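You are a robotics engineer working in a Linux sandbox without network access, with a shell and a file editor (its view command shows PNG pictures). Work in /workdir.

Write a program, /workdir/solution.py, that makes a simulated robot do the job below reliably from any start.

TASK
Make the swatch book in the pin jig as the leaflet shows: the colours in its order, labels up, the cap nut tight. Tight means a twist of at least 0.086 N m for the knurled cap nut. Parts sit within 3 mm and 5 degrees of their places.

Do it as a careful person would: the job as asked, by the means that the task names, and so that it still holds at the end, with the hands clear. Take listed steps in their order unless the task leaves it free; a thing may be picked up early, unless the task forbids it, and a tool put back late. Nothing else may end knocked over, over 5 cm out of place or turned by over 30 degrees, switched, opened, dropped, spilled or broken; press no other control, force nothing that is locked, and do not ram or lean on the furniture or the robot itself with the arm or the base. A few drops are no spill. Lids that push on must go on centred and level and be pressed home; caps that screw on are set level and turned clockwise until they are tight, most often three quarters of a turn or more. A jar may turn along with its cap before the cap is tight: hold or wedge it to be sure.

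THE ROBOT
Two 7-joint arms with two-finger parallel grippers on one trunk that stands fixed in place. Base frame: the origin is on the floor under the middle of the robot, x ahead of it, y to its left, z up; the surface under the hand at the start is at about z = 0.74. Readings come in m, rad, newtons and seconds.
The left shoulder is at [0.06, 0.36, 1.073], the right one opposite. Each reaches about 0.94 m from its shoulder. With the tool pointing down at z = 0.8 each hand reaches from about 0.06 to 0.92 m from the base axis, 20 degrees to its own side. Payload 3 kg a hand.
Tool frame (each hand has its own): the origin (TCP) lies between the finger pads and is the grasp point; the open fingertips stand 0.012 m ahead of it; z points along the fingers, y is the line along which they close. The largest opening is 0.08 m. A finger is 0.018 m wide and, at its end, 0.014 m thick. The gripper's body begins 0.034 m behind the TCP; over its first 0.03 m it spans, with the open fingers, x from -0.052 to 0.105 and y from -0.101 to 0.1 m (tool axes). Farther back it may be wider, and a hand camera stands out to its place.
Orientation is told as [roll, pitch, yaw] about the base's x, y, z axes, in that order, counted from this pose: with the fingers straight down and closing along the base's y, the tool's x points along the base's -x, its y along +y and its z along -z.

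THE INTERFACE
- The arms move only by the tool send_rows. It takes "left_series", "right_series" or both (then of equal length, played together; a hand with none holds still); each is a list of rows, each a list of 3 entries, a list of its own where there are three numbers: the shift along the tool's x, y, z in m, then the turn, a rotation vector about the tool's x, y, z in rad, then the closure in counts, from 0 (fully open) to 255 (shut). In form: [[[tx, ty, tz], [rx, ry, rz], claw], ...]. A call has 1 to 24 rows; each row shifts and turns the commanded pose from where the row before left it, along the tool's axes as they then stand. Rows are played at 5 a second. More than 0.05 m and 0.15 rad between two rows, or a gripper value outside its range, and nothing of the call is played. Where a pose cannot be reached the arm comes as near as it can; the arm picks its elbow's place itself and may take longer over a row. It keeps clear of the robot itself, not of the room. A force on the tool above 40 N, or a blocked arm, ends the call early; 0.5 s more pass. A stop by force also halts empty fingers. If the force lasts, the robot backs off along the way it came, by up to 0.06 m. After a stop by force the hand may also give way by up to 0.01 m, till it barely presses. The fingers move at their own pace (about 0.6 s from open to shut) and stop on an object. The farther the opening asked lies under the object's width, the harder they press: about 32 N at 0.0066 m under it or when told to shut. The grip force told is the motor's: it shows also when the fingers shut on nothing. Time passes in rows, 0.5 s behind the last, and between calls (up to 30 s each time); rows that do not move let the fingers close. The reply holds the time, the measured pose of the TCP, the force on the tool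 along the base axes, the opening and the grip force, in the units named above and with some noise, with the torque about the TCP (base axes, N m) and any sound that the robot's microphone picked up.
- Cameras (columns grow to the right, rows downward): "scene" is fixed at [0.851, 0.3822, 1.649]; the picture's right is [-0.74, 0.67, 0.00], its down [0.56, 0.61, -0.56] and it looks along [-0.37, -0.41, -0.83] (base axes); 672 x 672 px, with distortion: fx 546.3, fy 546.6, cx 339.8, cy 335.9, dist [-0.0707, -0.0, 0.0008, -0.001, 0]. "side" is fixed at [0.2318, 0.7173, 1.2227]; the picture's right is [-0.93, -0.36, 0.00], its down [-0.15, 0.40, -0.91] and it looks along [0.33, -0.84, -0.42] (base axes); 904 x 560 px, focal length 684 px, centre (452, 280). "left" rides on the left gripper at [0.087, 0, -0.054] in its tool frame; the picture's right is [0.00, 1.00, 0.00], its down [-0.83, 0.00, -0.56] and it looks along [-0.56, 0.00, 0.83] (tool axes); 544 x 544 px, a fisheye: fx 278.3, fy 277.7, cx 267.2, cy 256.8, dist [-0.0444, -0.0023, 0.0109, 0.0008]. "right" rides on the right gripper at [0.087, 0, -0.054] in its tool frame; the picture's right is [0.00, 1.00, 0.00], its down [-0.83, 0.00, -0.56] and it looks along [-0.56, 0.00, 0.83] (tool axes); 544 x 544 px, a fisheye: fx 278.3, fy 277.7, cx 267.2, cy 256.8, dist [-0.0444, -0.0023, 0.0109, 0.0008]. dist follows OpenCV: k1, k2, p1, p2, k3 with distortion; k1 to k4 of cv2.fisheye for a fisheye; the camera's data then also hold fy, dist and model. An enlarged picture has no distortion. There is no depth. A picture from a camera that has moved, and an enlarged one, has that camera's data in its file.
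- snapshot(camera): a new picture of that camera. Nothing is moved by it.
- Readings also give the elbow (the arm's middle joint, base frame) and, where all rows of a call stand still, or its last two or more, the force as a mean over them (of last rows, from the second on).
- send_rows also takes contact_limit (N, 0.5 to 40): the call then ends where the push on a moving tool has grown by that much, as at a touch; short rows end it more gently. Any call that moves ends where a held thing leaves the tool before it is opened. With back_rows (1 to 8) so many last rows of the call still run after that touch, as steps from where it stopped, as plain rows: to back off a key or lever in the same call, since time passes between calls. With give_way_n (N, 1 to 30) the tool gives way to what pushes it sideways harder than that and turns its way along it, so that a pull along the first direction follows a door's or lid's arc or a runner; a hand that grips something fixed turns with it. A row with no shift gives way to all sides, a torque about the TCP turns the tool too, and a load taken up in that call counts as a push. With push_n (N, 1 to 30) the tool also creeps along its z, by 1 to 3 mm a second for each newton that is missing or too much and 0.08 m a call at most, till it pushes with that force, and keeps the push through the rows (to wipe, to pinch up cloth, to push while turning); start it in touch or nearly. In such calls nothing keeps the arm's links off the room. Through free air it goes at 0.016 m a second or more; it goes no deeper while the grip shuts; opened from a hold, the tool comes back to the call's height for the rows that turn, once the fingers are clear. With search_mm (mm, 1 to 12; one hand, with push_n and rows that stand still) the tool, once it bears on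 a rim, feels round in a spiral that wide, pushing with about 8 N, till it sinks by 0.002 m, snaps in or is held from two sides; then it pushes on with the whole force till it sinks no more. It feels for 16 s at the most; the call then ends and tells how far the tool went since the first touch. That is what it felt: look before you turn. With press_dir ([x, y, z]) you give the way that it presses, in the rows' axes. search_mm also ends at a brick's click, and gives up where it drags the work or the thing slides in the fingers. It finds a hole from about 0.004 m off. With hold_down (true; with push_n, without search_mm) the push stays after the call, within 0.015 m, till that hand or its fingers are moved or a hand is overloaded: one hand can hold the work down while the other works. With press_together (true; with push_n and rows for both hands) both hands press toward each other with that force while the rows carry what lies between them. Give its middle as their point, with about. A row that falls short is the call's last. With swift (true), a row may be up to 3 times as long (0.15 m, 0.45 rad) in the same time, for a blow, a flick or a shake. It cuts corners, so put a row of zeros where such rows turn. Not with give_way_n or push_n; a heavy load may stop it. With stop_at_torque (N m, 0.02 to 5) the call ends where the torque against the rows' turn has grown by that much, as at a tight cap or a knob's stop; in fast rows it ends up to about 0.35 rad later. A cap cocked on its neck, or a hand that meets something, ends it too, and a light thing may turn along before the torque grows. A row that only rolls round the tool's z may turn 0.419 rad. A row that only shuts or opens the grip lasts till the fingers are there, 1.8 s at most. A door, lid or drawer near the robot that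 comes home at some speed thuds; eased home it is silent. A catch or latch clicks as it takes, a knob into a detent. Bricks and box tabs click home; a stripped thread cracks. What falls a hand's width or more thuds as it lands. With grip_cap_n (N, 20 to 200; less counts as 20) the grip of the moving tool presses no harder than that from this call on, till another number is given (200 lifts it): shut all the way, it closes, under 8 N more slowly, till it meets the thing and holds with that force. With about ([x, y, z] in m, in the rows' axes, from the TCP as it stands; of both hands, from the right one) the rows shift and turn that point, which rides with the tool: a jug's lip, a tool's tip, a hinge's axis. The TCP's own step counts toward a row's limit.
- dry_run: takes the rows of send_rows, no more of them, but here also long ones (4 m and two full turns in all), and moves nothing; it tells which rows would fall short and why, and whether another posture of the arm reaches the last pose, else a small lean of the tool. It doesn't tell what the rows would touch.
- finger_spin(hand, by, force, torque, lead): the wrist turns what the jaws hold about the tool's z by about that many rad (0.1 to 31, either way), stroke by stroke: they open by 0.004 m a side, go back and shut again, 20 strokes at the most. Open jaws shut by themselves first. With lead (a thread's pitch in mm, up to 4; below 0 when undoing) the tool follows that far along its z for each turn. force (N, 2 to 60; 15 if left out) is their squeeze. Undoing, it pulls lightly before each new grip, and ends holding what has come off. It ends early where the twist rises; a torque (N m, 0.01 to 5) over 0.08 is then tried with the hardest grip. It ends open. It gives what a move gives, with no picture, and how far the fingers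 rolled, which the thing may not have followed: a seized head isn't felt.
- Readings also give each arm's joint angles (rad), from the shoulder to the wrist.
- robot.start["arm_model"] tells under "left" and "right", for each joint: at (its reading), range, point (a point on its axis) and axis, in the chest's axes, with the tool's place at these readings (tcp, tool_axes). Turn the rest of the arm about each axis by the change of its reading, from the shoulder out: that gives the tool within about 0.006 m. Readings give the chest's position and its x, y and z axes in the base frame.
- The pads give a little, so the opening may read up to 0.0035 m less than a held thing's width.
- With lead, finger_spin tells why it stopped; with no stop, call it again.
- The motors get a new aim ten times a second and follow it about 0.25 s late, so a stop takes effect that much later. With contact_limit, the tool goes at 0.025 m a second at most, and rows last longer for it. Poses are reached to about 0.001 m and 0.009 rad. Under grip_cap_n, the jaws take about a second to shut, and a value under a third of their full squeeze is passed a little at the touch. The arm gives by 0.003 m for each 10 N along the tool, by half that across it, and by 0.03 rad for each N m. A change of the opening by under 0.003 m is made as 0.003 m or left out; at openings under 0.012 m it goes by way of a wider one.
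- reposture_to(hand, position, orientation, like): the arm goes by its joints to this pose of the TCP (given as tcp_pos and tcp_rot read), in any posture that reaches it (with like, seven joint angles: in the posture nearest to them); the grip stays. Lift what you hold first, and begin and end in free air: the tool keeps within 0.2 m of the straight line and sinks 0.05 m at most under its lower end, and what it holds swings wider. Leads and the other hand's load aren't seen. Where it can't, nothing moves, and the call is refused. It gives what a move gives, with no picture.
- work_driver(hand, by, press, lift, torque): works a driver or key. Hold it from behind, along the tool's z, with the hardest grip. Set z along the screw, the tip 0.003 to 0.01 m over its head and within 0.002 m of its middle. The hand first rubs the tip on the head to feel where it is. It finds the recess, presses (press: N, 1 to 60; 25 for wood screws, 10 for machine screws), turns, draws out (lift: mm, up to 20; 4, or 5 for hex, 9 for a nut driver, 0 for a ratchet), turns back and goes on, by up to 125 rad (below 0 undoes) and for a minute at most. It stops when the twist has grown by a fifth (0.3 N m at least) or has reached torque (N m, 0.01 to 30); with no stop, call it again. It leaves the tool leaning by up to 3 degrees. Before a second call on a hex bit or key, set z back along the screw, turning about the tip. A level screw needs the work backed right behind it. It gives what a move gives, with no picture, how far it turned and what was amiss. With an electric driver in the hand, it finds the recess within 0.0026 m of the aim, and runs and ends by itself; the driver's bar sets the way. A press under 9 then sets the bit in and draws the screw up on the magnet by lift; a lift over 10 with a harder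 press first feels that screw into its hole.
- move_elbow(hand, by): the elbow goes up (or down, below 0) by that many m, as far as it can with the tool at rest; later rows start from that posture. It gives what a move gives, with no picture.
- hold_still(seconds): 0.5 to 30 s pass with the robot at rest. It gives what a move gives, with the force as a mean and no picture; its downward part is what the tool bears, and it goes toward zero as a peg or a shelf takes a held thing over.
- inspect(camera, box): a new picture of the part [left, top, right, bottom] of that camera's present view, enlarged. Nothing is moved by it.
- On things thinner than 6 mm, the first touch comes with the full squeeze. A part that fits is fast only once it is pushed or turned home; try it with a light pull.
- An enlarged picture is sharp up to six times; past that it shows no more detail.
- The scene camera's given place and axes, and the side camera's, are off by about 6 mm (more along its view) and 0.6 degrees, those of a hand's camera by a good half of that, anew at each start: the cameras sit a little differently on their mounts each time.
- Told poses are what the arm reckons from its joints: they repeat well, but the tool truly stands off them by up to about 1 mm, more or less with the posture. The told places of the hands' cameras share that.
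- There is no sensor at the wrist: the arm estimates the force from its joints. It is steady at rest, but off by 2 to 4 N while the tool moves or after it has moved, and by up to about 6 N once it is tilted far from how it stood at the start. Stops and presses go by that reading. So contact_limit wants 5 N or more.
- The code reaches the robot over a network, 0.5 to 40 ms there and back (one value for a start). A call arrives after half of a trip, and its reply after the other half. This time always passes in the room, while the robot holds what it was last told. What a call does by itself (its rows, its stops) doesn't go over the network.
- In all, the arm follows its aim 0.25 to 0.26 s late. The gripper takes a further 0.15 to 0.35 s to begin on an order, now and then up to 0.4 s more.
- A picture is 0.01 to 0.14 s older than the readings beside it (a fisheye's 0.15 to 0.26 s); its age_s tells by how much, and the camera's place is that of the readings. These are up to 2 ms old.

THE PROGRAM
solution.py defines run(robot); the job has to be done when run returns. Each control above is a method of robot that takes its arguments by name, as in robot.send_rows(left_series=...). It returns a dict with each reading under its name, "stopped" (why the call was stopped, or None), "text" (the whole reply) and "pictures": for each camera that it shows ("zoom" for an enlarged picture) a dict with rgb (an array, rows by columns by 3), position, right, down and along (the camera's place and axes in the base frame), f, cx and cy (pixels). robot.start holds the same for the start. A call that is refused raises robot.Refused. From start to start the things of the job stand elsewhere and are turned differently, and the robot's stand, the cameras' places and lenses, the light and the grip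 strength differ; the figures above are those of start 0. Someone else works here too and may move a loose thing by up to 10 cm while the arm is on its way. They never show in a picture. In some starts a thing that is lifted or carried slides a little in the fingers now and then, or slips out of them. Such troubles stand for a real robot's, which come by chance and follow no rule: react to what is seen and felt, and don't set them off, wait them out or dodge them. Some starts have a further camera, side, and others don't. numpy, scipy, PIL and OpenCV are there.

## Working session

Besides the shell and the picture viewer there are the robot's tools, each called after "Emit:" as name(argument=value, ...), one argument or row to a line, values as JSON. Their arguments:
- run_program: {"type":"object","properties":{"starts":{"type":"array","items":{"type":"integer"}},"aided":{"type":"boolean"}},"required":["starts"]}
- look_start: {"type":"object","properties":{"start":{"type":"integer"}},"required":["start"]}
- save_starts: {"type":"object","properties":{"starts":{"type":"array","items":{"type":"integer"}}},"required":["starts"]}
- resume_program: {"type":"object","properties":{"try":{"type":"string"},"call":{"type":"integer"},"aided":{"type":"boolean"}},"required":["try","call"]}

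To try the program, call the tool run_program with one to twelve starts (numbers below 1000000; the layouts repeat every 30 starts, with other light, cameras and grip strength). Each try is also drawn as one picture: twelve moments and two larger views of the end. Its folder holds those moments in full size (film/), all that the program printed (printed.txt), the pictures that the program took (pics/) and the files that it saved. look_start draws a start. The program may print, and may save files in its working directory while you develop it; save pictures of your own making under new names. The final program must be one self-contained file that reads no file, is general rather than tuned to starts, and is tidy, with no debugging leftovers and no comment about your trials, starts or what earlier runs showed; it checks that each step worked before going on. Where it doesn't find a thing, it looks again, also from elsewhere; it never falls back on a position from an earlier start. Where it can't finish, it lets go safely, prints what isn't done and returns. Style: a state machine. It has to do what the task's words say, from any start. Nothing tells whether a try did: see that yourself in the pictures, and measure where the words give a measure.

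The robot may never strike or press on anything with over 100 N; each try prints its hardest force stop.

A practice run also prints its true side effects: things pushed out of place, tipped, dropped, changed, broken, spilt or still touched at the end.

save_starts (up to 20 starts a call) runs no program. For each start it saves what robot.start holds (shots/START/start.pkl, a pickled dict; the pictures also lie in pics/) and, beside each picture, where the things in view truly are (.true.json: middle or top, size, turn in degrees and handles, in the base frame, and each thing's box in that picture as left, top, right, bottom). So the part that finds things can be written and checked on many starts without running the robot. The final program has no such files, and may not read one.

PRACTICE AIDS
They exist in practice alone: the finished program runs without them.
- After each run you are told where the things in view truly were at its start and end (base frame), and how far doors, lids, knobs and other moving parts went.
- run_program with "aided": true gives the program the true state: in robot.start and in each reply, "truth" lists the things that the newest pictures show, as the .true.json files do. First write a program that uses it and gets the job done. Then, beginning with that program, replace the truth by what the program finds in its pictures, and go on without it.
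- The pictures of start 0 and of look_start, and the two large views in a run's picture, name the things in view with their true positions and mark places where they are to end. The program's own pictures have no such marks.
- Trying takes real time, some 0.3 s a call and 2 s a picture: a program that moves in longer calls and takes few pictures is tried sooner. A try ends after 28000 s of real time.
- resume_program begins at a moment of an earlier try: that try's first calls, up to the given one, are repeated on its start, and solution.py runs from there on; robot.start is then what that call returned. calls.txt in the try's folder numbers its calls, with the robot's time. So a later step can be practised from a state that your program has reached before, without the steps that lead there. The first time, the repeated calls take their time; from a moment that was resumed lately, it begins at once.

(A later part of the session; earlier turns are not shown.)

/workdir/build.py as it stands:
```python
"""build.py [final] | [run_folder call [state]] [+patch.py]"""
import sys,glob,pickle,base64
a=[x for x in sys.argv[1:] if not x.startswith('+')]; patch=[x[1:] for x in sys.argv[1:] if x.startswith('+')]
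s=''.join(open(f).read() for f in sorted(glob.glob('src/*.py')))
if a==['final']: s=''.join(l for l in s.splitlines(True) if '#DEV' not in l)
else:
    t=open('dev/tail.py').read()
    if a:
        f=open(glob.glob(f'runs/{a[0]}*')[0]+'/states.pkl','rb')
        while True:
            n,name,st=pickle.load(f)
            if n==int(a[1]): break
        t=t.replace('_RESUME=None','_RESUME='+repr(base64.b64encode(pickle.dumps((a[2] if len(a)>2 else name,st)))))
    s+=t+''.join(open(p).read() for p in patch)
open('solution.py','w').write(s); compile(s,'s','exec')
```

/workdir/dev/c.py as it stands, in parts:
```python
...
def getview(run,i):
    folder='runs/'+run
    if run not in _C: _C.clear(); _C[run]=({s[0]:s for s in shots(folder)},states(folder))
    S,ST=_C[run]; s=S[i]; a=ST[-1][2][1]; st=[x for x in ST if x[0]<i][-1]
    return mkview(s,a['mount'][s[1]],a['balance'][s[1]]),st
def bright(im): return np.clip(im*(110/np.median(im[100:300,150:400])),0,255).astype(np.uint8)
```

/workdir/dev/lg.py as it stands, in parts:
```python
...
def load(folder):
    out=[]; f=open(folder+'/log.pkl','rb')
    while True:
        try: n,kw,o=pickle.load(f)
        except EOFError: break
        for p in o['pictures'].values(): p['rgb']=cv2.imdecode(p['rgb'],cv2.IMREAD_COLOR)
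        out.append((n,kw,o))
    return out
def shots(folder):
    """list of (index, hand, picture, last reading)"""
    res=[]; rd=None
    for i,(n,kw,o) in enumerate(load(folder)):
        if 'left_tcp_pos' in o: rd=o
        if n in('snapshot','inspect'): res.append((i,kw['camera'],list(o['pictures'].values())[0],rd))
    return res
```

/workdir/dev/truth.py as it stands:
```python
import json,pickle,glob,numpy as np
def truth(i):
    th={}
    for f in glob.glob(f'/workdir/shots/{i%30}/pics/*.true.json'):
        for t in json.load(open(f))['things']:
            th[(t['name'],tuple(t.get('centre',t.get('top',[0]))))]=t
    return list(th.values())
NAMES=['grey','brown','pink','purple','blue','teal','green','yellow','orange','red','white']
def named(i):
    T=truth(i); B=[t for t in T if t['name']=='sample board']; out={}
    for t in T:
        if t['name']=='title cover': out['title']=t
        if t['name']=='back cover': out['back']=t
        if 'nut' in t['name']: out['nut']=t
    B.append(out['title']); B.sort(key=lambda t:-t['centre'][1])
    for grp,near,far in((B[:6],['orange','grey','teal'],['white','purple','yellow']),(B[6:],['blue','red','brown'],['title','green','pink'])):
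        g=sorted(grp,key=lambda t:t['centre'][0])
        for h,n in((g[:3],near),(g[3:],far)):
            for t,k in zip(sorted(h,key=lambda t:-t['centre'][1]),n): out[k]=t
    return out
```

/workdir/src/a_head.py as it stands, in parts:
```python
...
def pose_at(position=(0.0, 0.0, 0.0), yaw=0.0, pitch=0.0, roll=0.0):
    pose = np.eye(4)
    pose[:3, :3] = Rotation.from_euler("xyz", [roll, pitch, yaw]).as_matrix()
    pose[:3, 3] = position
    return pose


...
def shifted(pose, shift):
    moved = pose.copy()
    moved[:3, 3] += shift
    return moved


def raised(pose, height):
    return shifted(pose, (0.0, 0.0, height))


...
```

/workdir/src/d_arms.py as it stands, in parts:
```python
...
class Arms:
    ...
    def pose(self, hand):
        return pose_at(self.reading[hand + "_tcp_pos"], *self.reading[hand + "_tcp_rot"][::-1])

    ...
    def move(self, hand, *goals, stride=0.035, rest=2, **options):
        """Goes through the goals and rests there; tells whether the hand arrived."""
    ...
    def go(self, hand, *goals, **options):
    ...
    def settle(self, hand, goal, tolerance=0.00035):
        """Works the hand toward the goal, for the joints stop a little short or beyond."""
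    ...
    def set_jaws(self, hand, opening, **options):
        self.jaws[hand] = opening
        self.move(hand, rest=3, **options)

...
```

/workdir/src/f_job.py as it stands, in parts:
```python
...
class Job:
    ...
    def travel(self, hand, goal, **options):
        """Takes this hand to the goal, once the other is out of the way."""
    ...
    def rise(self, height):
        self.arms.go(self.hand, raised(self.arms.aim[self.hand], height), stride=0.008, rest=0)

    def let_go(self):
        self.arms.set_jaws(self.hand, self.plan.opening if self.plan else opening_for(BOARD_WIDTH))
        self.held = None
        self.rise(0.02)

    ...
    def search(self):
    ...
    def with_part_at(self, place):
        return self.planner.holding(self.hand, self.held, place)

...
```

```bash
cd /workdir && cat dev/vw.py dev/lg.py; sed -n 43,47p runs/027_start110/trace.txt | cut -c1-200; sed -n 70,80p runs/027_start110/trace.txt | cut -c1-200; cat fs.sh
```

```text
"""vw.py run:idx ... : last snapshot at or before idx"""
from c import *
T=[]
for a in sys.argv[1:]:
    run,i=a.split(':'); run=os.path.basename(glob.glob('runs/'+run.replace('_','_start'))[0])
    idx=[sh[0] for sh in shots('runs/'+run)]; i=[k for k in idx if k<=int(i)][-1]
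    v,st=getview(run,i); im=bright(v.picture['rgb'][...,::-1])[:400,40:504].copy()
    cv2.putText(im,f'{a} {i}',(5,15),0,.5,(255,255,255),1); T.append(cv2.resize(im,None,fx=.8,fy=.8,interpolation=cv2.INTER_AREA))
n=min(3,len(T)); T+=[T[0]*0]*(-len(T)%n)
cv2.imwrite('v/a.png',np.vstack([np.hstack(T[k:k+n]) for k in range(0,len(T),n)]))
import pickle,cv2,numpy as np,glob
def load(folder):
    out=[]; f=open(folder+'/log.pkl','rb')
    while True:
        try: n,kw,o=pickle.load(f)
        except EOFError: break
        for p in o['pictures'].values(): p['rgb']=cv2.imdecode(p['rgb'],cv2.IMREAD_COLOR)
        out.append((n,kw,o))
    return out
def shots(folder):
    """list of (index, hand, picture, last reading)"""
    res=[]; rd=None
    for i,(n,kw,o) in enumerate(load(folder)):
        if 'left_tcp_pos' in o: rd=o
        if n in('snapshot','inspect'): res.append((i,kw['camera'],list(o['pictures'].values())[0],rd))
    return res
  # plan [52.0, -155.4, 13.0] rpy[0.0, 0.0, 115.8] right [46.5, 0.0, 30.0] rpy[0.0, 0.0, 0.0] 0.0 None
29 send r  t=53.3 p=[709.6,-182.9,860.9] r=[0.002,-0.002,2.023] w=0.0198 g=0.0 F=[-2.3,-2.0,-1.4] q=[-0.0,0.7,0.3,1.7,-0.3,0.8,-1.6]
30 snap r 
  # == search ['back cover']
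31 send r  t=57.8 p=[737.0,-289.4,967.8] r=[0.0,0.0,0.0] w=0.0198 g=0.1 F=[-3.1,0.6,1.5] q=[0.1,0.5,-0.0,1.6,0.0,1.0,0.1]
  # == approach ['back cover']
  # plan [-0.5, -119.8, 9.7] rpy[-4.8, 3.4, -4.9] right [46.5, 0.0, 30.0] rpy[0.0, 0.0, 0.0] 0.0 None
45 send r  t=89.3 p=[725.6,-191.2,854.6] r=[-0.087,0.059,-0.08] w=0.0198 g=0.1 F=[-1.6,0.2,-1.0] q=[0.3,0.7,-0.1,1.6,-0.0,0.9,0.4]
46 snap r 
  # find_boards back cover [732.0, -225.1, 759.9] rpy[-0.6, -0.5, 117.3] s=0.82 c=[-0.855 -0.034 -0.039] rel=0.00 ev=[ 0.    0.97 -0.06  0.05]
  # == approach ['back cover']
  # plan [54.2, -155.1, 11.9] rpy[0.0, 0.0, 117.2] right [46.5, 0.0, 30.0] rpy[0.0, 0.0, 0.0] 0.0 None
47 send r  t=93.7 p=[711.7,-183.9,859.8] r=[0.0,0.002,2.049] w=0.0198 g=0.0 F=[-0.4,0.3,-1.0] q=[-0.1,0.7,0.4,1.7,-0.3,0.8,-1.6]
48 snap r 
  # == search ['back cover']
49 move r {'by': 0.3} t=95.1 p=[711.6,-183.6,860.0] r=[0.0,0.0,2.049] w=0.0198 g=0.0 F=[-0.6,0.3,1.0] q=[0.1,0.6,0.2,1.7,-0.1,0.8,-1.7] !! ['right hand out of reach, approached as far as the arm can: 
# fs.sh run lines [which]
f=$(ls -d runs/$1)/trace.txt; n=$(grep -n SETBACK $f | sed -n ${3:-1}p | cut -d: -f1); echo "--- $1"; sed -n "$((n-$2)),${n}p" $f | sed 's/ t=[0-9.]*//; s/, /,/g' | cut -c1-${4:-250}
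```

```bash
cd /workdir && cat dev/c.py; python dev/vw.py 027_110:30 027_110:46 027_110:25 027_108:330 027_108:342 027_108:357
```

```text
import sys,os,glob; sys.path[:0]=['dev','.']
exec(''.join(open(f).read() for f in sorted(glob.glob('src/*.py'))))
from truth import *; from mont import *; from lg import *; import time
np.set_printoptions(precision=3,suppress=True,linewidth=170)
def hp(rd,h): return pose_at(rd[h+'_tcp_pos'],*rd[h+'_tcp_rot'][::-1])
NOM=pose_at((-.087,0,.054)); NOM[:3,:3]=Rotation.from_rotvec([1.882,1.880,.58]).as_matrix()
def mkview(s,mount=NOM,bal=None):
    i,h,p,rd=s; return View(p,hp(rd,h),rd[h+'_gripper_width'],mount,bal)
def sv(i,h):
    d=pickle.load(open(f'shots/{i}/start.pkl','rb'))
    return View(d['pictures'][h],hp(d,h),.08,NOM)
def draw(v,items,im=None):
    if im is None:
        im=v.picture['rgb'][...,::-1].copy(); im[v.open<1]//=2
    for o,p in items:
        for u in o.silhouette(v,p)[1][::2]: cv2.circle(im,tuple(np.int32(np.round(u))),0,(0,255,0),-1)
        if o is BOARD: cv2.circle(im,tuple(np.int32(np.round(v.project(transform(p,(HOLE_X,0,0)))))),5,(0,0,255),1)
    return im
def jig_true(i):
    return np.array(json.load(open('dev/jigs.json'))[i%30])
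def states(folder):
    out=[]; f=open(folder+'/states.pkl','rb')
    while True:
        try: out.append(pickle.load(f))
        except EOFError: return out
_C={}
def getview(run,i):
    folder='runs/'+run
    if run not in _C: _C.clear(); _C[run]=({s[0]:s for s in shots(folder)},states(folder))
    S,ST=_C[run]; s=S[i]; a=ST[-1][2][1]; st=[x for x in ST if x[0]<i][-1]
    return mkview(s,a['mount'][s[1]],a['balance'][s[1]]),st
def bright(im): return np.clip(im*(110/np.median(im[100:300,150:400])),0,255).astype(np.uint8)
```

View /workdir/v/a.png

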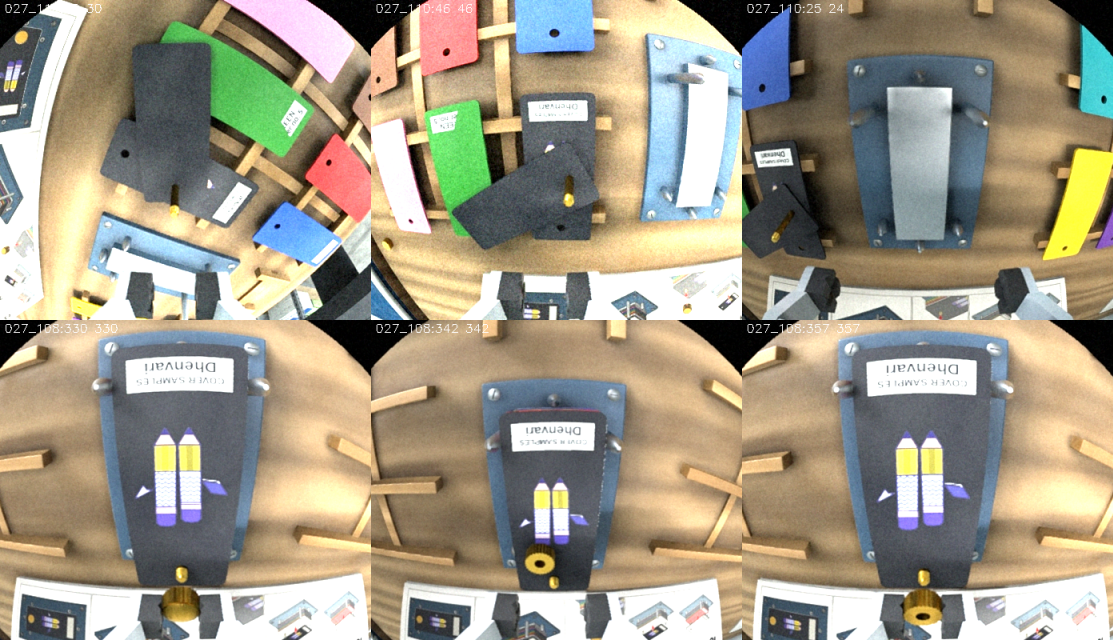

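```bash
cd /workdir && cat > dev/nut.py <<'E'
"""each nut placement: stop height against the post's tip, and what followed"""
import sys,re,glob,numpy as np
for pat in sys.argv[1:]:
  for d in sorted(glob.glob('runs/'+pat+'*')):
    try: L=open(d+'/trace.txt').read().split('\n')
    except: continue
    out=[]
    for i,l in enumerate(L):
        if '== place_nut' in l:
            j=i+1
            while j<len(L) and '==' not in L[j]: j+=1
            seg=L[i:j]; c=[k for k,x in enumerate(seg) if 'contact_limit' in x]
            if not c: out.append('pd' if j<len(L) and 'put_down' in L[j] else 'x'); continue
            P=lambda x:np.array(eval(re.search(r'p=(\[.*?\])',x)[1]))
            dz=P(seg[c[0]])[2]-P(seg[c[0]-1])[2]+3
            ap=next((x for x in L[j:j+8] if 'at_post' in x),'')
            k=j+1
            while k<len(L) and '==' not in L[k]: k+=1
            sb=[x[12:] for x in L[j:k] if 'SETBACK' in x]
            out.append(f"{seg[c[0]].split()[0]}:z{P(seg[c[0]])[2]} dz{dz:.1f}{'' if 'stopped' in seg[c[0]] else ' nostop'} {re.sub(' +',' ',ap[12:])} {sb or 'ok'}")
    if out: print(d[5:],' | '.join(out[:4]))
E
python dev/nut.py 0
```

```text
010_start0 x
014_start1 312:z809.9 dz-2.5 nostop  ['it does not get tight']
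014_start3 323:z808.6 dz-2.0  ['it does not get tight']
014_start4 313:z809.7 dz-1.7 nostop  ['it does not get tight']
014_start5 329:z808.6 dz-2.3 nostop  ['it does not get tight']
014_start6 314:z809.0 dz-1.7 nostop  ['it does not get tight']
018_start44 299:z811.0 dz-1.3 [0. 0.087 6.778] ok
018_start46 316:z810.5 dz-2.0 nostop [0. 0.248 7.512] ok
018_start47 306:z813.0 dz-0.8 [ 0. -5.286 -23.23 ] ['it is not on the post']
018_start51 325:z809.0 dz-2.3 nostop [ 0. -0.054 6.611] ok
018_start52 304:z812.7 dz1.2 [0. 0.501 6.88 ] ok
020_start39 323:z811.2 dz-1.9 [0. 0.44 6.372] ok
020_start43 352:z811.6 dz-1.7 nostop [ 0. -0.535 7.01 ] ok
020_start47 294:z811.2 dz-2.1 [ 0. -0.321 7.186] ok
020_start58 320:z810.5 dz-1.9 nostop [0. 0.341 7.055] ok
026_start60 607:z810.8 dz-1.9 nostop [0. 0.427 8.815] ok
027_start100 322:z809.1 dz-3.0 nostop [0. 0.135 6.837] ok
027_start101 319:z809.4 dz-2.6 nostop [0. 0.085 7.776] ['the fingers lost it']
027_start102 pd | 393:z809.1 dz-1.7 [ 0. -0.441 7.046] ok
027_start108 338:z810.5 dz-0.7 [ 0. -9.815 -22.698] ['it is not on the post'] | 365:z809.5 dz-0.3 [ 0. -2.808 -6.136] ['it is not on the post'] | 386:z810.8 dz-1.2 [ 0. -2.663 -10.604] ['it is not on the post'] | 407:z811.3 dz-1.6 [ 0. -9.992 -24.026] ['it is not on the post']
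027_start109 316:z808.6 dz-2.8 nostop [0. 0.232 5.987] ok
027_start113 328:z809.1 dz-1.7 nostop [0. 0.172 7.671] ok
027_start114 327:z809.2 dz-2.6 nostop [ 0. -0.039 6.562] ok
027_start115 pd | 330:z808.7 dz-1.2 [0. 0.447 7.264] ok
027_start116 x | 317:z813.0 dz-0.5 [ 0. -2.034 -6.134] ['it is not on the post'] | pd | pd
027_start117 307:z810.3 dz-2.2 nostop [ 0. -0.057 6.45 ] ok
027_start98 pd | pd | pd | pd
```

```bash
cd /workdir && sh fs.sh 027_start98 22 1 330 | sed 's/ q=\[[^]]*\]//'; sh fs.sh 027_start101 10 1 400 | sed 's/ q=\[[^]]*\]//'
```

```text
--- 027_start98
  # held_nut_edges [9.  6.6]
383 send r  p=[595.8,-70.4,822.3] r=[-0.007,0.002,0.002] w=0.0168 g=27.6 F=[0.7,-1.3,-0.6]
  # == carry ['cap nut']
  # == place_nut ['cap nut']
384 send r  p=[626.1,-70.4,822.4] r=[-0.007,0.002,0.002] w=0.0168 g=28.3 F=[1.4,-0.3,-0.2]
385 snap r 
  # held_nut_edges [10.6  6.4]
386 send r  p=[625.7,-70.4,813.0] r=[-0.007,0.002,0.002] w=0.0168 g=28.3 F=[1.6,-1.2,0.3]
387 send r  p=[625.7,-70.5,813.1] r=[-0.007,0.002,0.002] w=0.0168 g=27.5 F=[1.6,-1.1,0.3]
388 send r  p=[626.1,-70.5,813.9] r=[-0.007,0.002,0.002] w=0.0168 g=27.7 F=[0.7,-0.3,-2.5]
389 send r {'contact_limit': 7} p=[625.9,-70.2,810.4] r=[-0.007,0.002,0.002] w=0.0168 g=28.3 F=[1.1,-0.6,0.1] !! ["stopped in row 7 (right hand): the force on the tool changed by as much as was asked; the commanded pose now lies on the row's line,as far along as the tool got"]
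390 send r  p=[625.9,-70.2,810.4] r=[-0.007,0.002,0.002] w=0.032 g=0.0 F=[1.1,-0.4,0.3]
391 send r  p=[625.9,-70.4,829.9] r=[-0.007,0.002,0.002] w=0.032 g=0.0 F=[0.9,-1.0,0.5]
  # == screw_down ['cap nut']
392 send r  p=[597.1,-70.4,842.5] r=[0.0,0.002,-0.007] w=0.032 g=0.0 F=[0.7,-1.5,-0.7]
393 snap r 
  # fit_outline jig d=[-0.3,-0.6,-0.1] rpy[0.0,-0.0,0.0] s=0.76
  # find_nuts [[625.3,-72.7,794.7]]
  # at_post [ 0.    -1.648 -0.488]
394 send r  p=[625.9,-71.4,829.0] r=[0.0,0.002,-0.007] w=0.032 g=0.1 F=[0.9,0.2,-0.7]
395 send r {'grip_cap_n': 200} p=[626.0,-70.9,803.2] r=[0.0,0.002,-0.007] w=0.032 g=0.0 F=[-0.7,-0.3,0.3]
396 fing r {'by': 15.0,'force': 15,'torque': 0.07,'lead': 1.0} p=[626.1,-70.5,802.7] r=[-0.002,0.002,1.394] w=0.0046 g=16.3 F=[1.4,0.3,0.8] !! ['fingers rolled: 1.745','strokes: 2','stopped: the grip shut on nothing']
  # SETBACK the fingers lost it
--- 027_start101
322 send r  p=[647.3,-73.1,842.9] r=[0.002,-0.002,-0.002] w=0.0322 g=0.1 F=[1.5,-1.1,-1.5]
323 snap r 
  # fit_outline jig d=[-0.3,-0.3,0.7] rpy[-0.0,0.0,-0.1] s=0.77
  # find_nuts [[685.8,-73.1,794.7]]
  # at_post [0.    0.085 7.776]
324 send r  p=[676.1,-73.3,828.5] r=[0.002,-0.002,0.0] w=0.0322 g=0.0 F=[1.1,-1.1,-1.7]
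325 send r {'grip_cap_n': 200} p=[676.5,-73.0,808.4] r=[0.002,-0.002,0.0] w=0.0322 g=0.0 F=[2.0,-2.0,-1.4]
326 fing r {'by': 15.0,'force': 15,'torque': 0.07,'lead': 1.0} p=[677.6,-72.1,813.5] r=[0.01,0.009,0.709] w=0.0278 g=0.0 F=[1.1,-0.6,-1.0] !! ['fingers rolled: 14.992','strokes: 9']
327 fing r {'by': 15.0,'force': 15,'torque': 0.07,'lead': 1.0} p=[676.1,-71.5,813.1] r=[0.005,0.005,-1.728] w=0.0275 g=0.0 F=[-0.9,-0.4,-0.8] !! ['fingers rolled: 14.992','strokes: 6']
328 fing r {'by': 15.0,'force': 15,'torque': 0.07,'lead': 1.0} p=[676.7,-72.7,813.6] r=[0.011,0.0,0.15] w=0.0 g=15.8 F=[1.3,-1.7,-0.7] !! ['fingers rolled: 8.133','strokes: 4','stopped: the grip shut on nothing']
  # SETBACK the fingers lost it
```

```bash
cd /workdir && for d in runs/020* runs/027*; do echo -n "${d:5} "; grep -E "fing r|fing l|grip_cap_n': 200" $d/trace.txt | head -9 | sed -E "s/^[0-9]+ (send|fing).*p=\[[0-9.]+,[-0-9.]+,([0-9.]+)\].* F=\[[^,]*,[^,]*,([^]]*)\] q=[^ ]*( !! \['fingers rolled: ([0-9.]+)', 'strokes: ([0-9]+)'(, 'stopped: (.{12}))?)?.*/\2(F\3) \5 \6 \8;/" | tr '\n' ' '; echo; done; grep -E "held_nut|== (put_down|pick) \['cap|grip_cap_n': 30|SETB" runs/027_start98/trace.txt | sed 's/ q=\[[^]]*\]//' | cut -c1-150 | sed -n 2,36p
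```

```text
020_start37 
020_start39 807.5(F0.8)   ; 805.5(F0.4) 14.992 7 ; 803.7(F1.4) 14.992 10 ; 802.3(F1.5) 5.428 6 the twist at; 803.8(F-0.4) 0.768 2 the twist at; 
020_start43 807.5(F-2.0)   ; 805.5(F-0.4) 14.992 7 ; 803.0(F-2.3) 14.853 7 ; 802.8(F-1.7) 5.166 8 the twist at; 802.4(F-0.5) 0.489 2 the twist at; 
020_start47 808.3(F0.1)   ; 805.2(F1.3) 14.992 7 ; 803.7(F2.7) 14.992 6 ; 802.5(F1.4) 5.603 4 the twist at; 802.7(F-1.4) 0.855 2 the twist at; 
020_start58 807.6(F1.7)   ; 806.6(F0.4) 14.992 7 ; 804.3(F-0.6) 14.992 8 ; 803.7(F0.2) 5.812 4 the twist at; 802.2(F0.4) 0.209 2 the twist at; 
020_start59 
027_start100 808.3(F0.6)   ; 806.4(F1.4) 14.992 7 ; 804.1(F0.7) 14.992 6 ; 803.5(F0.1) 5.445 4 the twist at; 802.7(F-0.2) 0.559 2 the twist at; 
027_start101 808.4(F-1.4)   ; 813.5(F-1.0) 14.992 9 ; 813.1(F-0.8) 14.992 6 ; 813.6(F-0.7) 8.133 4 the grip shu; 805.5(F-0.4)   ; 805.5(F-1.0) 0.035 2 the twist at; 803.8(F-1.4) 0.838 2 the twist at; 
027_start102 808.5(F0.1)   ; 807.2(F-0.3) 14.992 7 ; 806.4(F1.8) 10.961 9 ; 805.3(F1.4) 9.931 6 the twist at; 802.9(F0.0) 0.96 2 the twist at; 
027_start108 
027_start109 807.0(F-1.1)   ; 806.2(F0.3) 14.992 7 ; 804.7(F0.0) 14.992 6 ; 803.7(F0.7) 5.463 4 the twist at; 802.6(F0.2) 0.855 2 the twist at; 
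027_start110 
027_start113 808.2(F1.1)   ; 807.4(F0.7) 8.936 10 ; 805.7(F0.2) 14.661 10 ; 803.3(F-0.7) 11.729 6 the twist at; 802.6(F0.6) 0.209 2 the twist at; 
027_start114 807.5(F1.2)   ; 806.6(F-0.3) 14.992 7 ; 804.9(F-0.6) 14.992 6 ; 803.5(F-0.1) 5.445 4 the twist at; 803.6(F0.0) 1.257 2 the twist at; 
027_start115 808.3(F0.5)   ; 807.2(F0.2) 14.992 7 ; 806.3(F-2.0) 14.992 6 ; 805.4(F-0.6) 5.69 6 the twist at; 803.0(F2.5) 0.314 2 the twist at; 
027_start116 807.8(F1.1)   ; 806.9(F0.4) 14.992 7 ; 804.5(F2.5) 14.992 6 ; 803.0(F1.0) 5.445 4 the twist at; 803.2(F0.6) 0.297 2 the twist at; 
027_start117 807.1(F0.5)   ; 804.9(F-0.5) 14.992 7 ; 803.1(F-0.1) 14.853 7 ; 802.6(F-0.9) 5.445 4 the twist at; 802.6(F1.4) 2.496 3 ; 802.8(F-1.3) 0.035 2 the twist at; 
027_start98 803.2(F0.3)   ; 802.7(F0.8) 1.745 2 the grip shu; 
  # == pick ['cap nut']
303 send r {'grip_cap_n': 30} t=443.1 p=[459.3,-448.1,753.1] r=[-0.003,0.002,0.004] w=0.0168 g=27.5 F=[-0.1,-1.1,0.8]
  # held_nut_edges [7.4 6.8]
  # held_nut_edges [10.   6.6]
  # == put_down ['cap nut']
  # == pick ['cap nut']
316 send r {'grip_cap_n': 30} t=462.8 p=[598.6,-70.6,802.5] r=[-0.002,-0.002,0.002] w=0.0168 g=28.3 F=[1.2,-1.1,-0.3]
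  # held_nut_edges [9.8 6.2]
  # held_nut_edges [0.  6.2]
  # == put_down ['cap nut']
  # == pick ['cap nut']
329 send r {'grip_cap_n': 30} t=479.4 p=[596.0,-69.9,801.7] r=[0.004,0.005,0.0] w=0.0168 g=27.9 F=[2.3,-0.6,0.0]
  # held_nut_edges [9.6 6.2]
  # held_nut_edges [11.6  6.2]
  # == put_down ['cap nut']
  # == pick ['cap nut']
342 send r {'grip_cap_n': 30} t=496.2 p=[595.9,-70.4,802.3] r=[0.0,0.0,0.0] w=0.0168 g=27.6 F=[1.4,-0.7,-1.1]
  # held_nut_edges [9.2 6.4]
  # held_nut_edges [11.4  6.2]
  # == put_down ['cap nut']
  # == pick ['cap nut']
355 send r {'grip_cap_n': 30} t=512.7 p=[596.3,-70.7,802.4] r=[0.0,0.002,0.0] w=0.0168 g=27.8 F=[1.7,-0.8,-0.2]
  # held_nut_edges [9.2 6.4]
  # held_nut_edges [0.  6.4]
  # == put_down ['cap nut']
  # == pick ['cap nut']
368 send r {'grip_cap_n': 30} t=529.3 p=[596.6,-70.7,803.4] r=[0.002,-0.004,0.002] w=0.0168 g=27.9 F=[0.2,0.5,0.0]
  # held_nut_edges [9.4 6.2]
  # held_nut_edges [0.  6.2]
  # == put_down ['cap nut']
  # == pick ['cap nut']
381 send r {'grip_cap_n': 30} t=546.1 p=[595.6,-70.5,802.3] r=[-0.007,0.002,0.002] w=0.0168 g=27.8 F=[1.0,-0.8,1.8]
  # held_nut_edges [9.  6.6]
  # held_nut_edges [10.6  6.4]
  # SETBACK the fingers lost it
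```

```bash
cd /workdir && cat > dev/vn.py <<'E'
"""vn.py run:idx ... : crop round the fingers"""
from c import *
T=[]
for a in sys.argv[1:]:
    run,i=a.split(':'); run=os.path.basename(glob.glob('runs/'+run.replace('_','_start'))[0])
    idx=[sh[0] for sh in shots('runs/'+run)]; i=[k for k in idx if k<=int(i)][-1]
    v,st=getview(run,i); im=bright(v.picture['rgb'][...,::-1])[280:400,212:332].copy()
    im=cv2.resize(im,None,fx=2,fy=2,interpolation=cv2.INTER_CUBIC); cv2.putText(im,f'{a} {i}',(5,15),0,.5,(255,255,255),1); T.append(im)
n=min(5,len(T)); T+=[T[0]*0]*(-len(T)%n)
cv2.imwrite('v/a.png',np.vstack([np.hstack(T[k:k+n]) for k in range(0,len(T),n)]))
E
python dev/vn.py 027_98:304 027_98:308 027_98:382 027_98:385 027_98:393 027_101:315 027_101:323 027_101:333 027_116:312 027_116:322 027_100:318 027_100:327 027_108:330 027_109:312 027_113:324; sed -n '/^328 fing/,+14p' runs/027_start101/trace.txt | cut -c1-220;  grep -E "^32[5-7] " runs/027_start101/trace.txt | cut -c60-250; python - <<'E'
import sys; sys.path.insert(0,'dev')
from lg import *
L=load('runs/027_start101'); print(L[326][2]['text'][-700:])
E
```

```text
328 fing r {'by': 15.0, 'force': 15, 'torque': 0.07, 'lead': 1.0} t=662.9 p=[676.7,-72.7,813.6] r=[0.011,0.0,0.15] w=0.0 g=15.8 F=[1.3,-1.7,-0.7] q=[0.4,0.7,0.1,1.7,-0.1,0.7,0.3] !! ['fingers rolled: 8.133', 'strokes: 4'
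  # SETBACK the fingers lost it
  # == recover ['cap nut']
329 send r  t=664.4 p=[676.7,-72.9,813.4] r=[0.011,0.0,0.148] w=0.0319 g=0.0 F=[1.7,-1.0,-1.8] q=[0.4,0.7,0.1,1.7,-0.1,0.7,0.3]
330 send r  t=665.6 p=[676.6,-72.9,833.3] r=[0.011,0.0,0.148] w=0.0319 g=0.2 F=[1.5,-2.1,-2.8] q=[0.4,0.7,0.1,1.7,-0.0,0.8,0.3]
331 send r  t=666.9 p=[647.3,-73.0,843.1] r=[0.002,0.002,-0.002] w=0.0319 g=0.1 F=[2.4,-0.8,-0.6] q=[0.4,0.6,0.0,1.8,-0.0,0.7,0.5]
332 snap r 
  # fit_outline jig d=[0.5, 0.1, 0.7] rpy[-0.0, -0.0, -0.0] s=0.80
  # find_nuts [[682.1, -73.1, 794.7]]
  # at_post [ 0.    -0.004  4.369]
  # == screw_down ['cap nut']
333 send r  t=668.1 p=[647.3,-73.0,843.0] r=[0.002,0.002,-0.002] w=0.0319 g=0.0 F=[2.1,-0.9,-0.8] q=[0.4,0.6,0.0,1.8,-0.0,0.7,0.5]
334 snap r 
  # fit_outline jig d=[-0.1, 0.2, 0.8] rpy[-0.0, -0.0, -0.0] s=0.79
  # find_nuts [[681.8, -73.2, 794.7]]
] r=[0.002,-0.002,0.0] w=0.0322 g=0.0 F=[2.0,-2.0,-1.4] q=[0.4,0.8,0.1,1.7,-0.1,0.7,0.5]
: 1.0} t=530.3 p=[677.6,-72.1,813.5] r=[0.01,0.009,0.709] w=0.0278 g=0.0 F=[1.1,-0.6,-1.0] q=[0.3,0.8,0.2,1.6,-0.2,0.8,-0.2] !! ['fingers rolled: 14.992', 'strokes: 9']
: 1.0} t=600.3 p=[676.1,-71.5,813.1] r=[0.005,0.005,-1.728] w=0.0275 g=0.0 F=[-0.9,-0.4,-0.8] q=[0.7,0.8,-0.3,1.7,0.3,0.7,2.0] !! ['fingers rolled: 14.992', 'strokes: 6']
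ce: [-1.15, 0.12, -1.43]
left_wrist_torque: [0.03, -0.12, -0.12]
left_gripper_width: 0.0664
left_grip_force: 0.0
left_joint angles: [0.504, -0.346, -0.206, 2.609, -0.087, 0.874, 0.37]
left_elbow: [0.0411, 0.3899, 1.3979]
right_tcp_pos: [0.6776, -0.0721, 0.8135]
right_tcp_rot: [0.01, 0.009, 0.709]
right_ft_force: [1.1, -0.6, -1.0]
right_mean force: [1.23, -0.41, -0.89]
right_wrist_torque: [-0.03, 0.08, 0.44]
right_gripper_width: 0.0278
right_grip_force: 0.0
right_joint angles: [0.276, 0.757, 0.182, 1.649, -0.171, 0.761, -0.175]
right_elbow: [0.322, -0.27, 1.247]
chest position: [0.0, 0.0, 1.0729]
chest axes: [[1.0, 0.0, 0.0], [0.0, 1.0, 0.0], [0.0, 0.0, 1.0]]
fingers rolled: 14.992
strokes: 9
```

View /workdir/v/a.png

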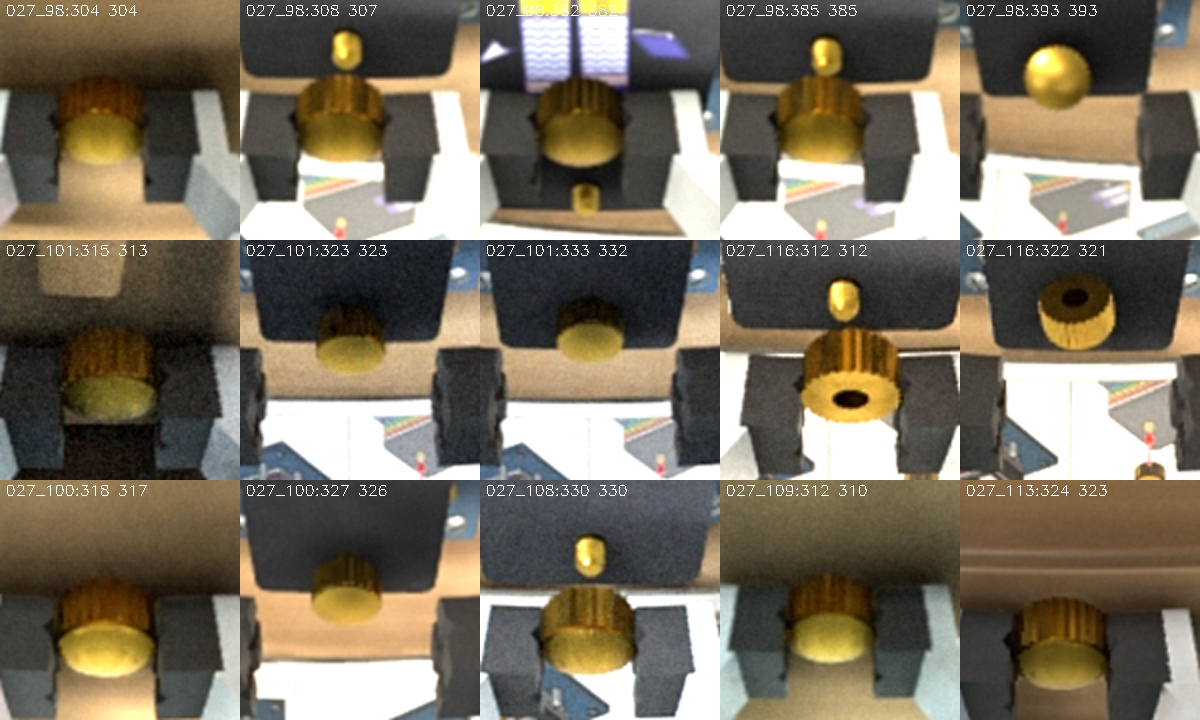

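```bash
cd /workdir && grep -A3 "== carry \['cap" runs/027_start100/trace.txt | cut -c1-120; cat > dev/p_s.py <<'E'

def _patch(job,R):
    def exp():
        hand,arms=job.hand,job.arms
        on=job.with_part_at(raised(job.seat,job.thread_left))
        job.travel(hand,raised(on,.012))
        def z(): R.inspect(camera=hand,box=[222,280,322,380])
        z()
        for off in [(0,0),(.001,0),(0,.0015),(-.002,0),(.002,.002),(0,-.003)]:
            g=shifted(on,(*off,.003))
            arms.go(hand,g,stride=.004,rest=1); arms.settle(hand,g)
            arms.move(hand,raised(arms.aim[hand],-.0075),stride=.001,contact_limit=7)
            a=arms.pose(hand)[:3,3]-on[:3,3]
            arms.move(hand,rest=10,push_n=6,search_mm=4)
            print(off,(a*1000).round(1),((arms.pose(hand)[:3,3]-on[:3,3])*1000).round(1),arms.reading[hand+'_ft_force'],arms.reading['t'],arms.reading['stopped'],[l for l in arms.reading['text'].split('\n') if not l.startswith(('t:','left_','right_','chest','taken','stopped'))])
            z(); arms.aim[hand]=arms.pose(hand)
            job.rise(.006)
    job.place_nut=exp
E
python build.py 027_start100 318 place_nut +dev/p_s.py
```

```text
  # == carry ['cap nut']
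  # == place_nut ['cap nut']
319 send r  t=476.1 p=[626.2,-69.9,824.4] r=[0.0,0.002,0.0] w=0.0173 g=18.9 F=[0.5,1.6,-0.1] q=[0.8,0.6,-0.3,1.9,0.3,0.7
320 snap r 
```

Emit:
resume_program(
  try="027_start100",
  call=318,
  aided=true,
)

```text
start 100: the program ran to its end; ended at 563 s after 42 calls; force stops 0; side effects: fan cap is still touched; picture: runs/028_start100/film.png
truly, at the start (base frame, m): back cover middle [0.632, 0.017, 0.776], turned 27.0 degrees; sample board middle [0.476, 0.142, 0.755], turned -96.0 degrees; sample board middle [0.458, -0.337, 0.755], turned -95.0 degrees; sample board middle [0.614, -0.352, 0.755], turned -97.0 degrees; sample board middle [0.631, 0.127, 0.755], turned -95.0 degrees; sample board middle [0.475, -0.174, 0.755], turned -96.0 degrees; sample board middle [0.468, 0.061, 0.755], turned -96.0 degrees; sample board middle [0.622, -0.271, 0.755], turned -95.0 degrees; sample board middle [0.623, 0.046, 0.755], turned -97.0 degrees; sample board middle [0.483, 0.224, 0.755], turned -95.0 degrees; sample board middle [0.467, -0.255, 0.755], turned -95.0 degrees; sample board middle [0.639, 0.209, 0.755], turned -97.0 degrees; title cover middle [0.63, -0.189, 0.755], turned -96.0 degrees; knurled cap nut middle [0.519, -0.437, 0.746], turned 118.0 degrees; drying rack middle [0.544, -0.263, 0.747], turned -96.0 degrees; back board middle [0.507, 0.38, 0.829], turned -90.0 degrees
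truly, at the end (base frame, m): back cover middle [0.578, -0.069, 0.781], turned -90.0 degrees; sample board middle [0.579, -0.07, 0.765], turned -90.0 degrees; sample board middle [0.579, -0.07, 0.767], turned -90.0 degrees; sample board middle [0.579, -0.069, 0.77], turned -90.0 degrees; sample board middle [0.579, -0.07, 0.772], turned -90.0 degrees; sample board middle [0.579, -0.069, 0.775], turned -90.0 degrees; sample board middle [0.579, -0.07, 0.777], turned -90.0 degrees; sample board middle [0.579, -0.069, 0.779], turned -89.0 degrees; sample board middle [0.579, -0.07, 0.782], turned -90.0 degrees; sample board middle [0.578, -0.069, 0.784], turned -90.0 degrees; sample board middle [0.578, -0.069, 0.787], turned -90.0 degrees; sample board middle [0.578, -0.069, 0.789], turned -90.0 degrees; title cover middle [0.578, -0.069, 0.792], turned -89.0 degrees; knurled cap nut middle [0.626, -0.068, 0.807], turned 104.0 degrees; cover rest middle [0.433, -0.07, 0.747], turned -90.0 degrees; drying rack middle [0.544, -0.263, 0.747], turned -96.0 degrees
truly, parts that move: stitcher flywheel turns from 0 (shut) to 360 (open) degrees: -0 at the start, -0 to -0 on the way, -0 at the end
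(0, 0) [ 0.6 -0.1 -2.2] [ 0.4  1.8 -2.7] [-1.0, 0.2, 0.8] 490.9 stopped in row 10 (right hand): it sank and bears again, or is held from two sides; the commanded pose is now the measured one ["right joints allow a turn about the tool's z of: [2.094, -4.712]", 'the right tool went since the first touch: [-0.0001, 0.0019, -0.0005]']
(0.001, 0) [ 1.1 -0.1 -3.2] [ 0.1  1.9 -3.5] [0.1, 0.2, -0.1] 502.2 stopped in row 10 (right hand): it sank and bears again, or is held from two sides; the commanded pose is now the measured one ["right joints allow a turn about the tool's z of: [2.094, -4.712]", 'the right tool went since the first touch: [-0.001, 0.002, -0.0003]']
(0, 0.0015) [ 0.6  0.8 -3.6] [ 0.7  1.5 -4.8] [-0.3, -1.0, -1.5] 520.1 stopped in row 10 (right hand): it sank and bears again, or is held from two sides; the commanded pose is now the measured one ["right joints allow a turn about the tool's z of: [2.094, -4.712]", 'the right tool went since the first touch: [0.0, 0.0004, -0.0012]']
(-0.002, 0) [-1.1 -0.2 -2.7] [ 1.8 -0.8 -6.1] [-1.2, 1.6, 1.7] 541.9 stopped in row 10 (right hand): it sank and bears again, or is held from two sides; the commanded pose is now the measured one ["right joints allow a turn about the tool's z of: [2.094, -4.712]", 'the right tool went since the first touch: [0.0023, -0.0008, -0.0017]']
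(0.002, 0.002) [2.3 1.8 0.3] [ 0.5  0.9 -6.2] [0.6, -1.4, 0.1] 549.8 stopped in row 10 (right hand): it sank and bears again, or is held from two sides; the commanded pose is now the measured one ["right joints allow a turn about the tool's z of: [2.094, -4.712]", 'the right tool went since the first touch: [-0.002, -0.001, -0.0066]']
(0, -0.003) [ 0.3 -2.1 -1.8] [ 0.4  1.6 -5.9] [0.2, 0.1, 0.1] 562.1 stopped in row 10 (right hand): it sank and bears again, or is held from two sides; the commanded pose is now the measured one ["right joints allow a turn about the tool's z of: [2.094, -4.712]", 'the right tool went since the first touch: [0.0001, 0.0037, -0.004]']
```

```bash
cd /workdir && python - <<'E'
import sys; sys.path.insert(0,'dev')
from lg import *
L=load('runs/028_start100'); T=[]
for n,kw,o in L:
    if n=='inspect':
        p=o['pictures']['zoom']; T.append(cv2.resize(p['rgb'][...,::-1],(300,300),interpolation=cv2.INTER_AREA))
        if len(T)==1: print({k:v for k,v in p.items() if k!='rgb'},p['rgb'].shape,list(o))
        print([(t['name'],t.get('centre')) for t in o.get('truth',[]) if 'nut' in t['name'] or 'cover' in t['name']] if isinstance(o.get('truth'),list) else str(o.get('truth'))[:300])
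T+=[T[0]*0]
cv2.imwrite('v/a.png',np.vstack([np.hstack(T[:4]),np.hstack(T[4:8])]))
E
```

```text
{'position': array([ 0.5389, -0.0688,  0.8784]), 'right': array([-8.e-04,  1.e+00,  2.e-03]), 'down': array([ 8.282e-01, -4.000e-04,  5.605e-01]), 'along': array([ 0.5605,  0.0021, -0.8282]), 'f': 1344.0, 'cx': 245.5, 'cy': -112.5, 'age_s': 0.211} (544, 544, 3) ['stopped', 'text', '4.83 times; it has an f, cx and cy of its own', 'truth', 'pictures']
[('back cover', [0.579, -0.07, 0.777]), ('title cover', [0.578, -0.07, 0.788]), ('knurled cap nut', [0.626, -0.07, 0.817]), ('cover rest', [0.433, -0.07, 0.747])]
[('back cover', [0.578, -0.069, 0.778]), ('title cover', [0.578, -0.069, 0.789]), ('knurled cap nut', [0.626, -0.068, 0.802]), ('cover rest', [0.433, -0.07, 0.747])]
[('back cover', [0.578, -0.069, 0.778]), ('title cover', [0.578, -0.069, 0.789]), ('knurled cap nut', [0.626, -0.068, 0.802]), ('cover rest', [0.433, -0.07, 0.747])]
[('back cover', [0.578, -0.07, 0.778]), ('title cover', [0.578, -0.069, 0.789]), ('knurled cap nut', [0.627, -0.069, 0.802]), ('cover rest', [0.433, -0.07, 0.747])]
[('back cover', [0.579, -0.071, 0.778]), ('title cover', [0.579, -0.07, 0.789]), ('knurled cap nut', [0.627, -0.071, 0.802]), ('cover rest', [0.433, -0.07, 0.747])]
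[('back cover', [0.577, -0.07, 0.778]), ('title cover', [0.578, -0.07, 0.788]), ('knurled cap nut', [0.626, -0.069, 0.801]), ('cover rest', [0.433, -0.07, 0.747])]
[('back cover', [0.577, -0.069, 0.778]), ('title cover', [0.578, -0.069, 0.789]), ('knurled cap nut', [0.626, -0.068, 0.802]), ('cover rest', [0.433, -0.07, 0.747])]
```

View /workdir/v/a.png

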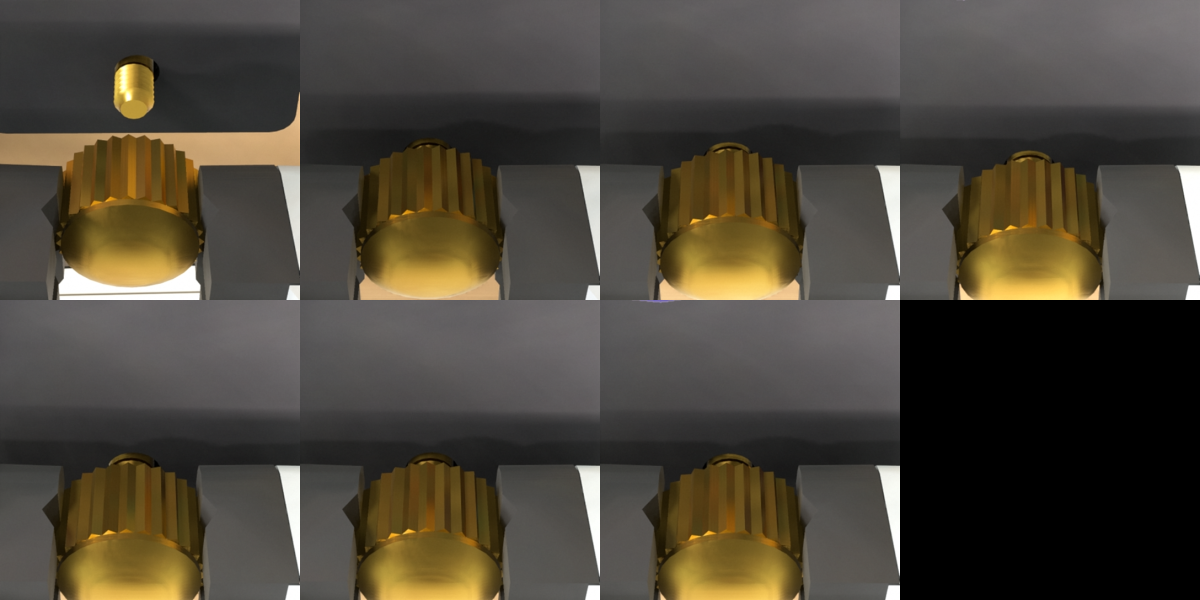

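```bash
cd /workdir && cat > dev/p_s.py <<'E'

def _patch(job,R):
    def exp():
        hand,arms=job.hand,job.arms
        on=job.with_part_at(raised(job.seat,job.thread_left))
        arms.set_jaws(hand,0.0,grip_cap_n=200)
        job.travel(hand,raised(on,.012))
        def z():
            o=R.inspect(camera=hand,box=[222,280,322,380]); print([t['centre'] for t in o['truth'] if 'nut' in t['name'] or 'back c' in t['name']])
        off=OFF
        g=shifted(on,(*off,.003))
        arms.go(hand,g,stride=.004,rest=1); arms.settle(hand,g); z()
        t=arms.reading['t']
        arms.move(hand,rest=10,push_n=PUSH,search_mm=4)
        print(off,((arms.pose(hand)[:3,3]-on[:3,3])*1000).round(1),arms.reading[hand+'_grip_force'],round(arms.reading['t']-t),arms.reading['stopped'][30:110],[l[-30:] for l in arms.reading['text'].split('\n') if 'went' in l])
        z(); arms.aim[hand]=arms.pose(hand)
        job.let_go(); z()
    job.place_nut=exp
OFF=(.002,0);PUSH=6
E
python build.py 027_start108 328 place_nut +dev/p_s.py
```

```text
(no output)
```

Emit:
resume_program(
  try="027_start108",
  call=328,
  aided=true,
)

```text
start 108: the program ran to its end; ended at 504 s after 9 calls; force stops 0; side effects: none; picture: runs/029_start108/film.png
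truly, at the start (base frame, m): back cover middle [0.463, 0.097, 0.776], turned 71.0 degrees; sample board middle [0.407, 0.121, 0.755], turned -98.0 degrees; sample board middle [0.391, -0.406, 0.755], turned -93.0 degrees; sample board middle [0.547, -0.416, 0.755], turned -95.0 degrees; sample board middle [0.561, 0.098, 0.755], turned -97.0 degrees; sample board middle [0.402, -0.243, 0.755], turned -94.0 degrees; sample board middle [0.395, 0.04, 0.755], turned -99.0 degrees; sample board middle [0.552, -0.335, 0.755], turned -92.0 degrees; sample board middle [0.549, 0.017, 0.755], turned -99.0 degrees; sample board middle [0.419, 0.202, 0.755], turned -98.0 degrees; sample board middle [0.397, -0.325, 0.755], turned -93.0 degrees; sample board middle [0.573, 0.179, 0.755], turned -99.0 degrees; title cover middle [0.557, -0.253, 0.755], turned -94.0 degrees; knurled cap nut middle [0.444, -0.492, 0.746], turned 150.0 degrees; punched section middle [0.581, 0.33, 0.829], turned -90.0 degrees; drying rack middle [0.474, -0.33, 0.747], turned -94.0 degrees
truly, at the end (base frame, m): back cover middle [0.528, -0.12, 0.777], turned -89.0 degrees; sample board middle [0.528, -0.12, 0.762], turned -90.0 degrees; sample board middle [0.528, -0.12, 0.764], turned -90.0 degrees; sample board middle [0.528, -0.12, 0.766], turned -89.0 degrees; sample board middle [0.528, -0.12, 0.769], turned -89.0 degrees; sample board middle [0.527, -0.12, 0.771], turned -89.0 degrees; sample board middle [0.528, -0.12, 0.774], turned -90.0 degrees; sample board middle [0.528, -0.12, 0.776], turned -90.0 degrees; sample board middle [0.528, -0.12, 0.778], turned -90.0 degrees; sample board middle [0.528, -0.12, 0.781], turned -90.0 degrees; sample board middle [0.527, -0.12, 0.783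], turned -89.0 degrees; sample board middle [0.528, -0.12, 0.786], turned -90.0 degrees; title cover middle [0.527, -0.12, 0.788], turned -89.0 degrees; knurled cap nut middle [0.576, -0.12, 0.801], turned 150.0 degrees; leaflet middle [0.747, -0.106, 0.873], turned -89.0 degrees; cover rest middle [0.383, -0.12, 0.747], turned -90.0 degrees
truly, parts that move: stitcher flywheel turns from 0 (shut) to 360 (open) degrees: -0 at the start, -0 to -0 on the way, -0 at the end
[[0.528, -0.12, 0.777], [0.577, -0.121, 0.807]]
(0.002, 0) [ 1.6  1.4 -2.3] 21.4 8 : it sank and bears again, or is held from two sides; the commanded pose is now  ['ch: [-0.0009, 0.0015, -0.0002]']
[[0.528, -0.12, 0.778], [0.576, -0.119, 0.802]]
[[0.528, -0.12, 0.777], [0.576, -0.12, 0.801]]
```

```bash
cd /workdir && cat > dev/p_s.py <<'E'

def _patch(job,R):
    def exp():
        hand,arms=job.hand,job.arms
        def z():
            o=R.inspect(camera=hand,box=[222,280,322,380]); return [np.round(np.array(t['centre'])*1000).astype(int).tolist() for t in o['truth'] if 'nut' in t['name'] or 'back c' in t['name']]
        on=shifted(job.with_part_at(raised(job.seat,job.thread_left)),(.0013,.0005,0))
        for off in OFF:
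            arms.set_jaws(hand,0.0,grip_cap_n=200)
            job.travel(hand,raised(on,.012))
            g=shifted(on,(off[0]/1e3,off[1]/1e3,.003))
            arms.go(hand,g,stride=.004,rest=1); arms.settle(hand,g); a=z()
            t=arms.reading['t']
            arms.move(hand,rest=10,push_n=PUSH,search_mm=4)
            print(off,a,((arms.pose(hand)[:3,3]-on[:3,3])*1000).round(1),round(arms.reading['t']-t),(arms.reading['stopped'] or '')[30:90],[l[-27:] for l in arms.reading['text'].split('\n') if 'went' in l],z())
            arms.aim[hand]=arms.pose(hand)
            arms.set_jaws(hand,.03); e=z()
            if abs(e[1][2]-801.5)>1: print('off',e); return
            on=raised(job.seat,job.thread_left+.0135)
            arms.go(hand,raised(on,-.0017)@pose_at(yaw=-1.5)); arms.set_jaws(hand,0.)
            arms.go(hand,raised(on,-.001)); job.rise(.01); e=z()
            if e[0][2]>778: print('stuck',e); return
    job.place_nut=exp
OFF=[(2.5,0),(-2.5,0),(0,2.5),(0,-2.5),(2,2),(-2,-2),(3.5,0),(-3.5,0)];PUSH=6
E
python build.py 027_start108 328 place_nut +dev/p_s.py
```

```text
(no output)
```

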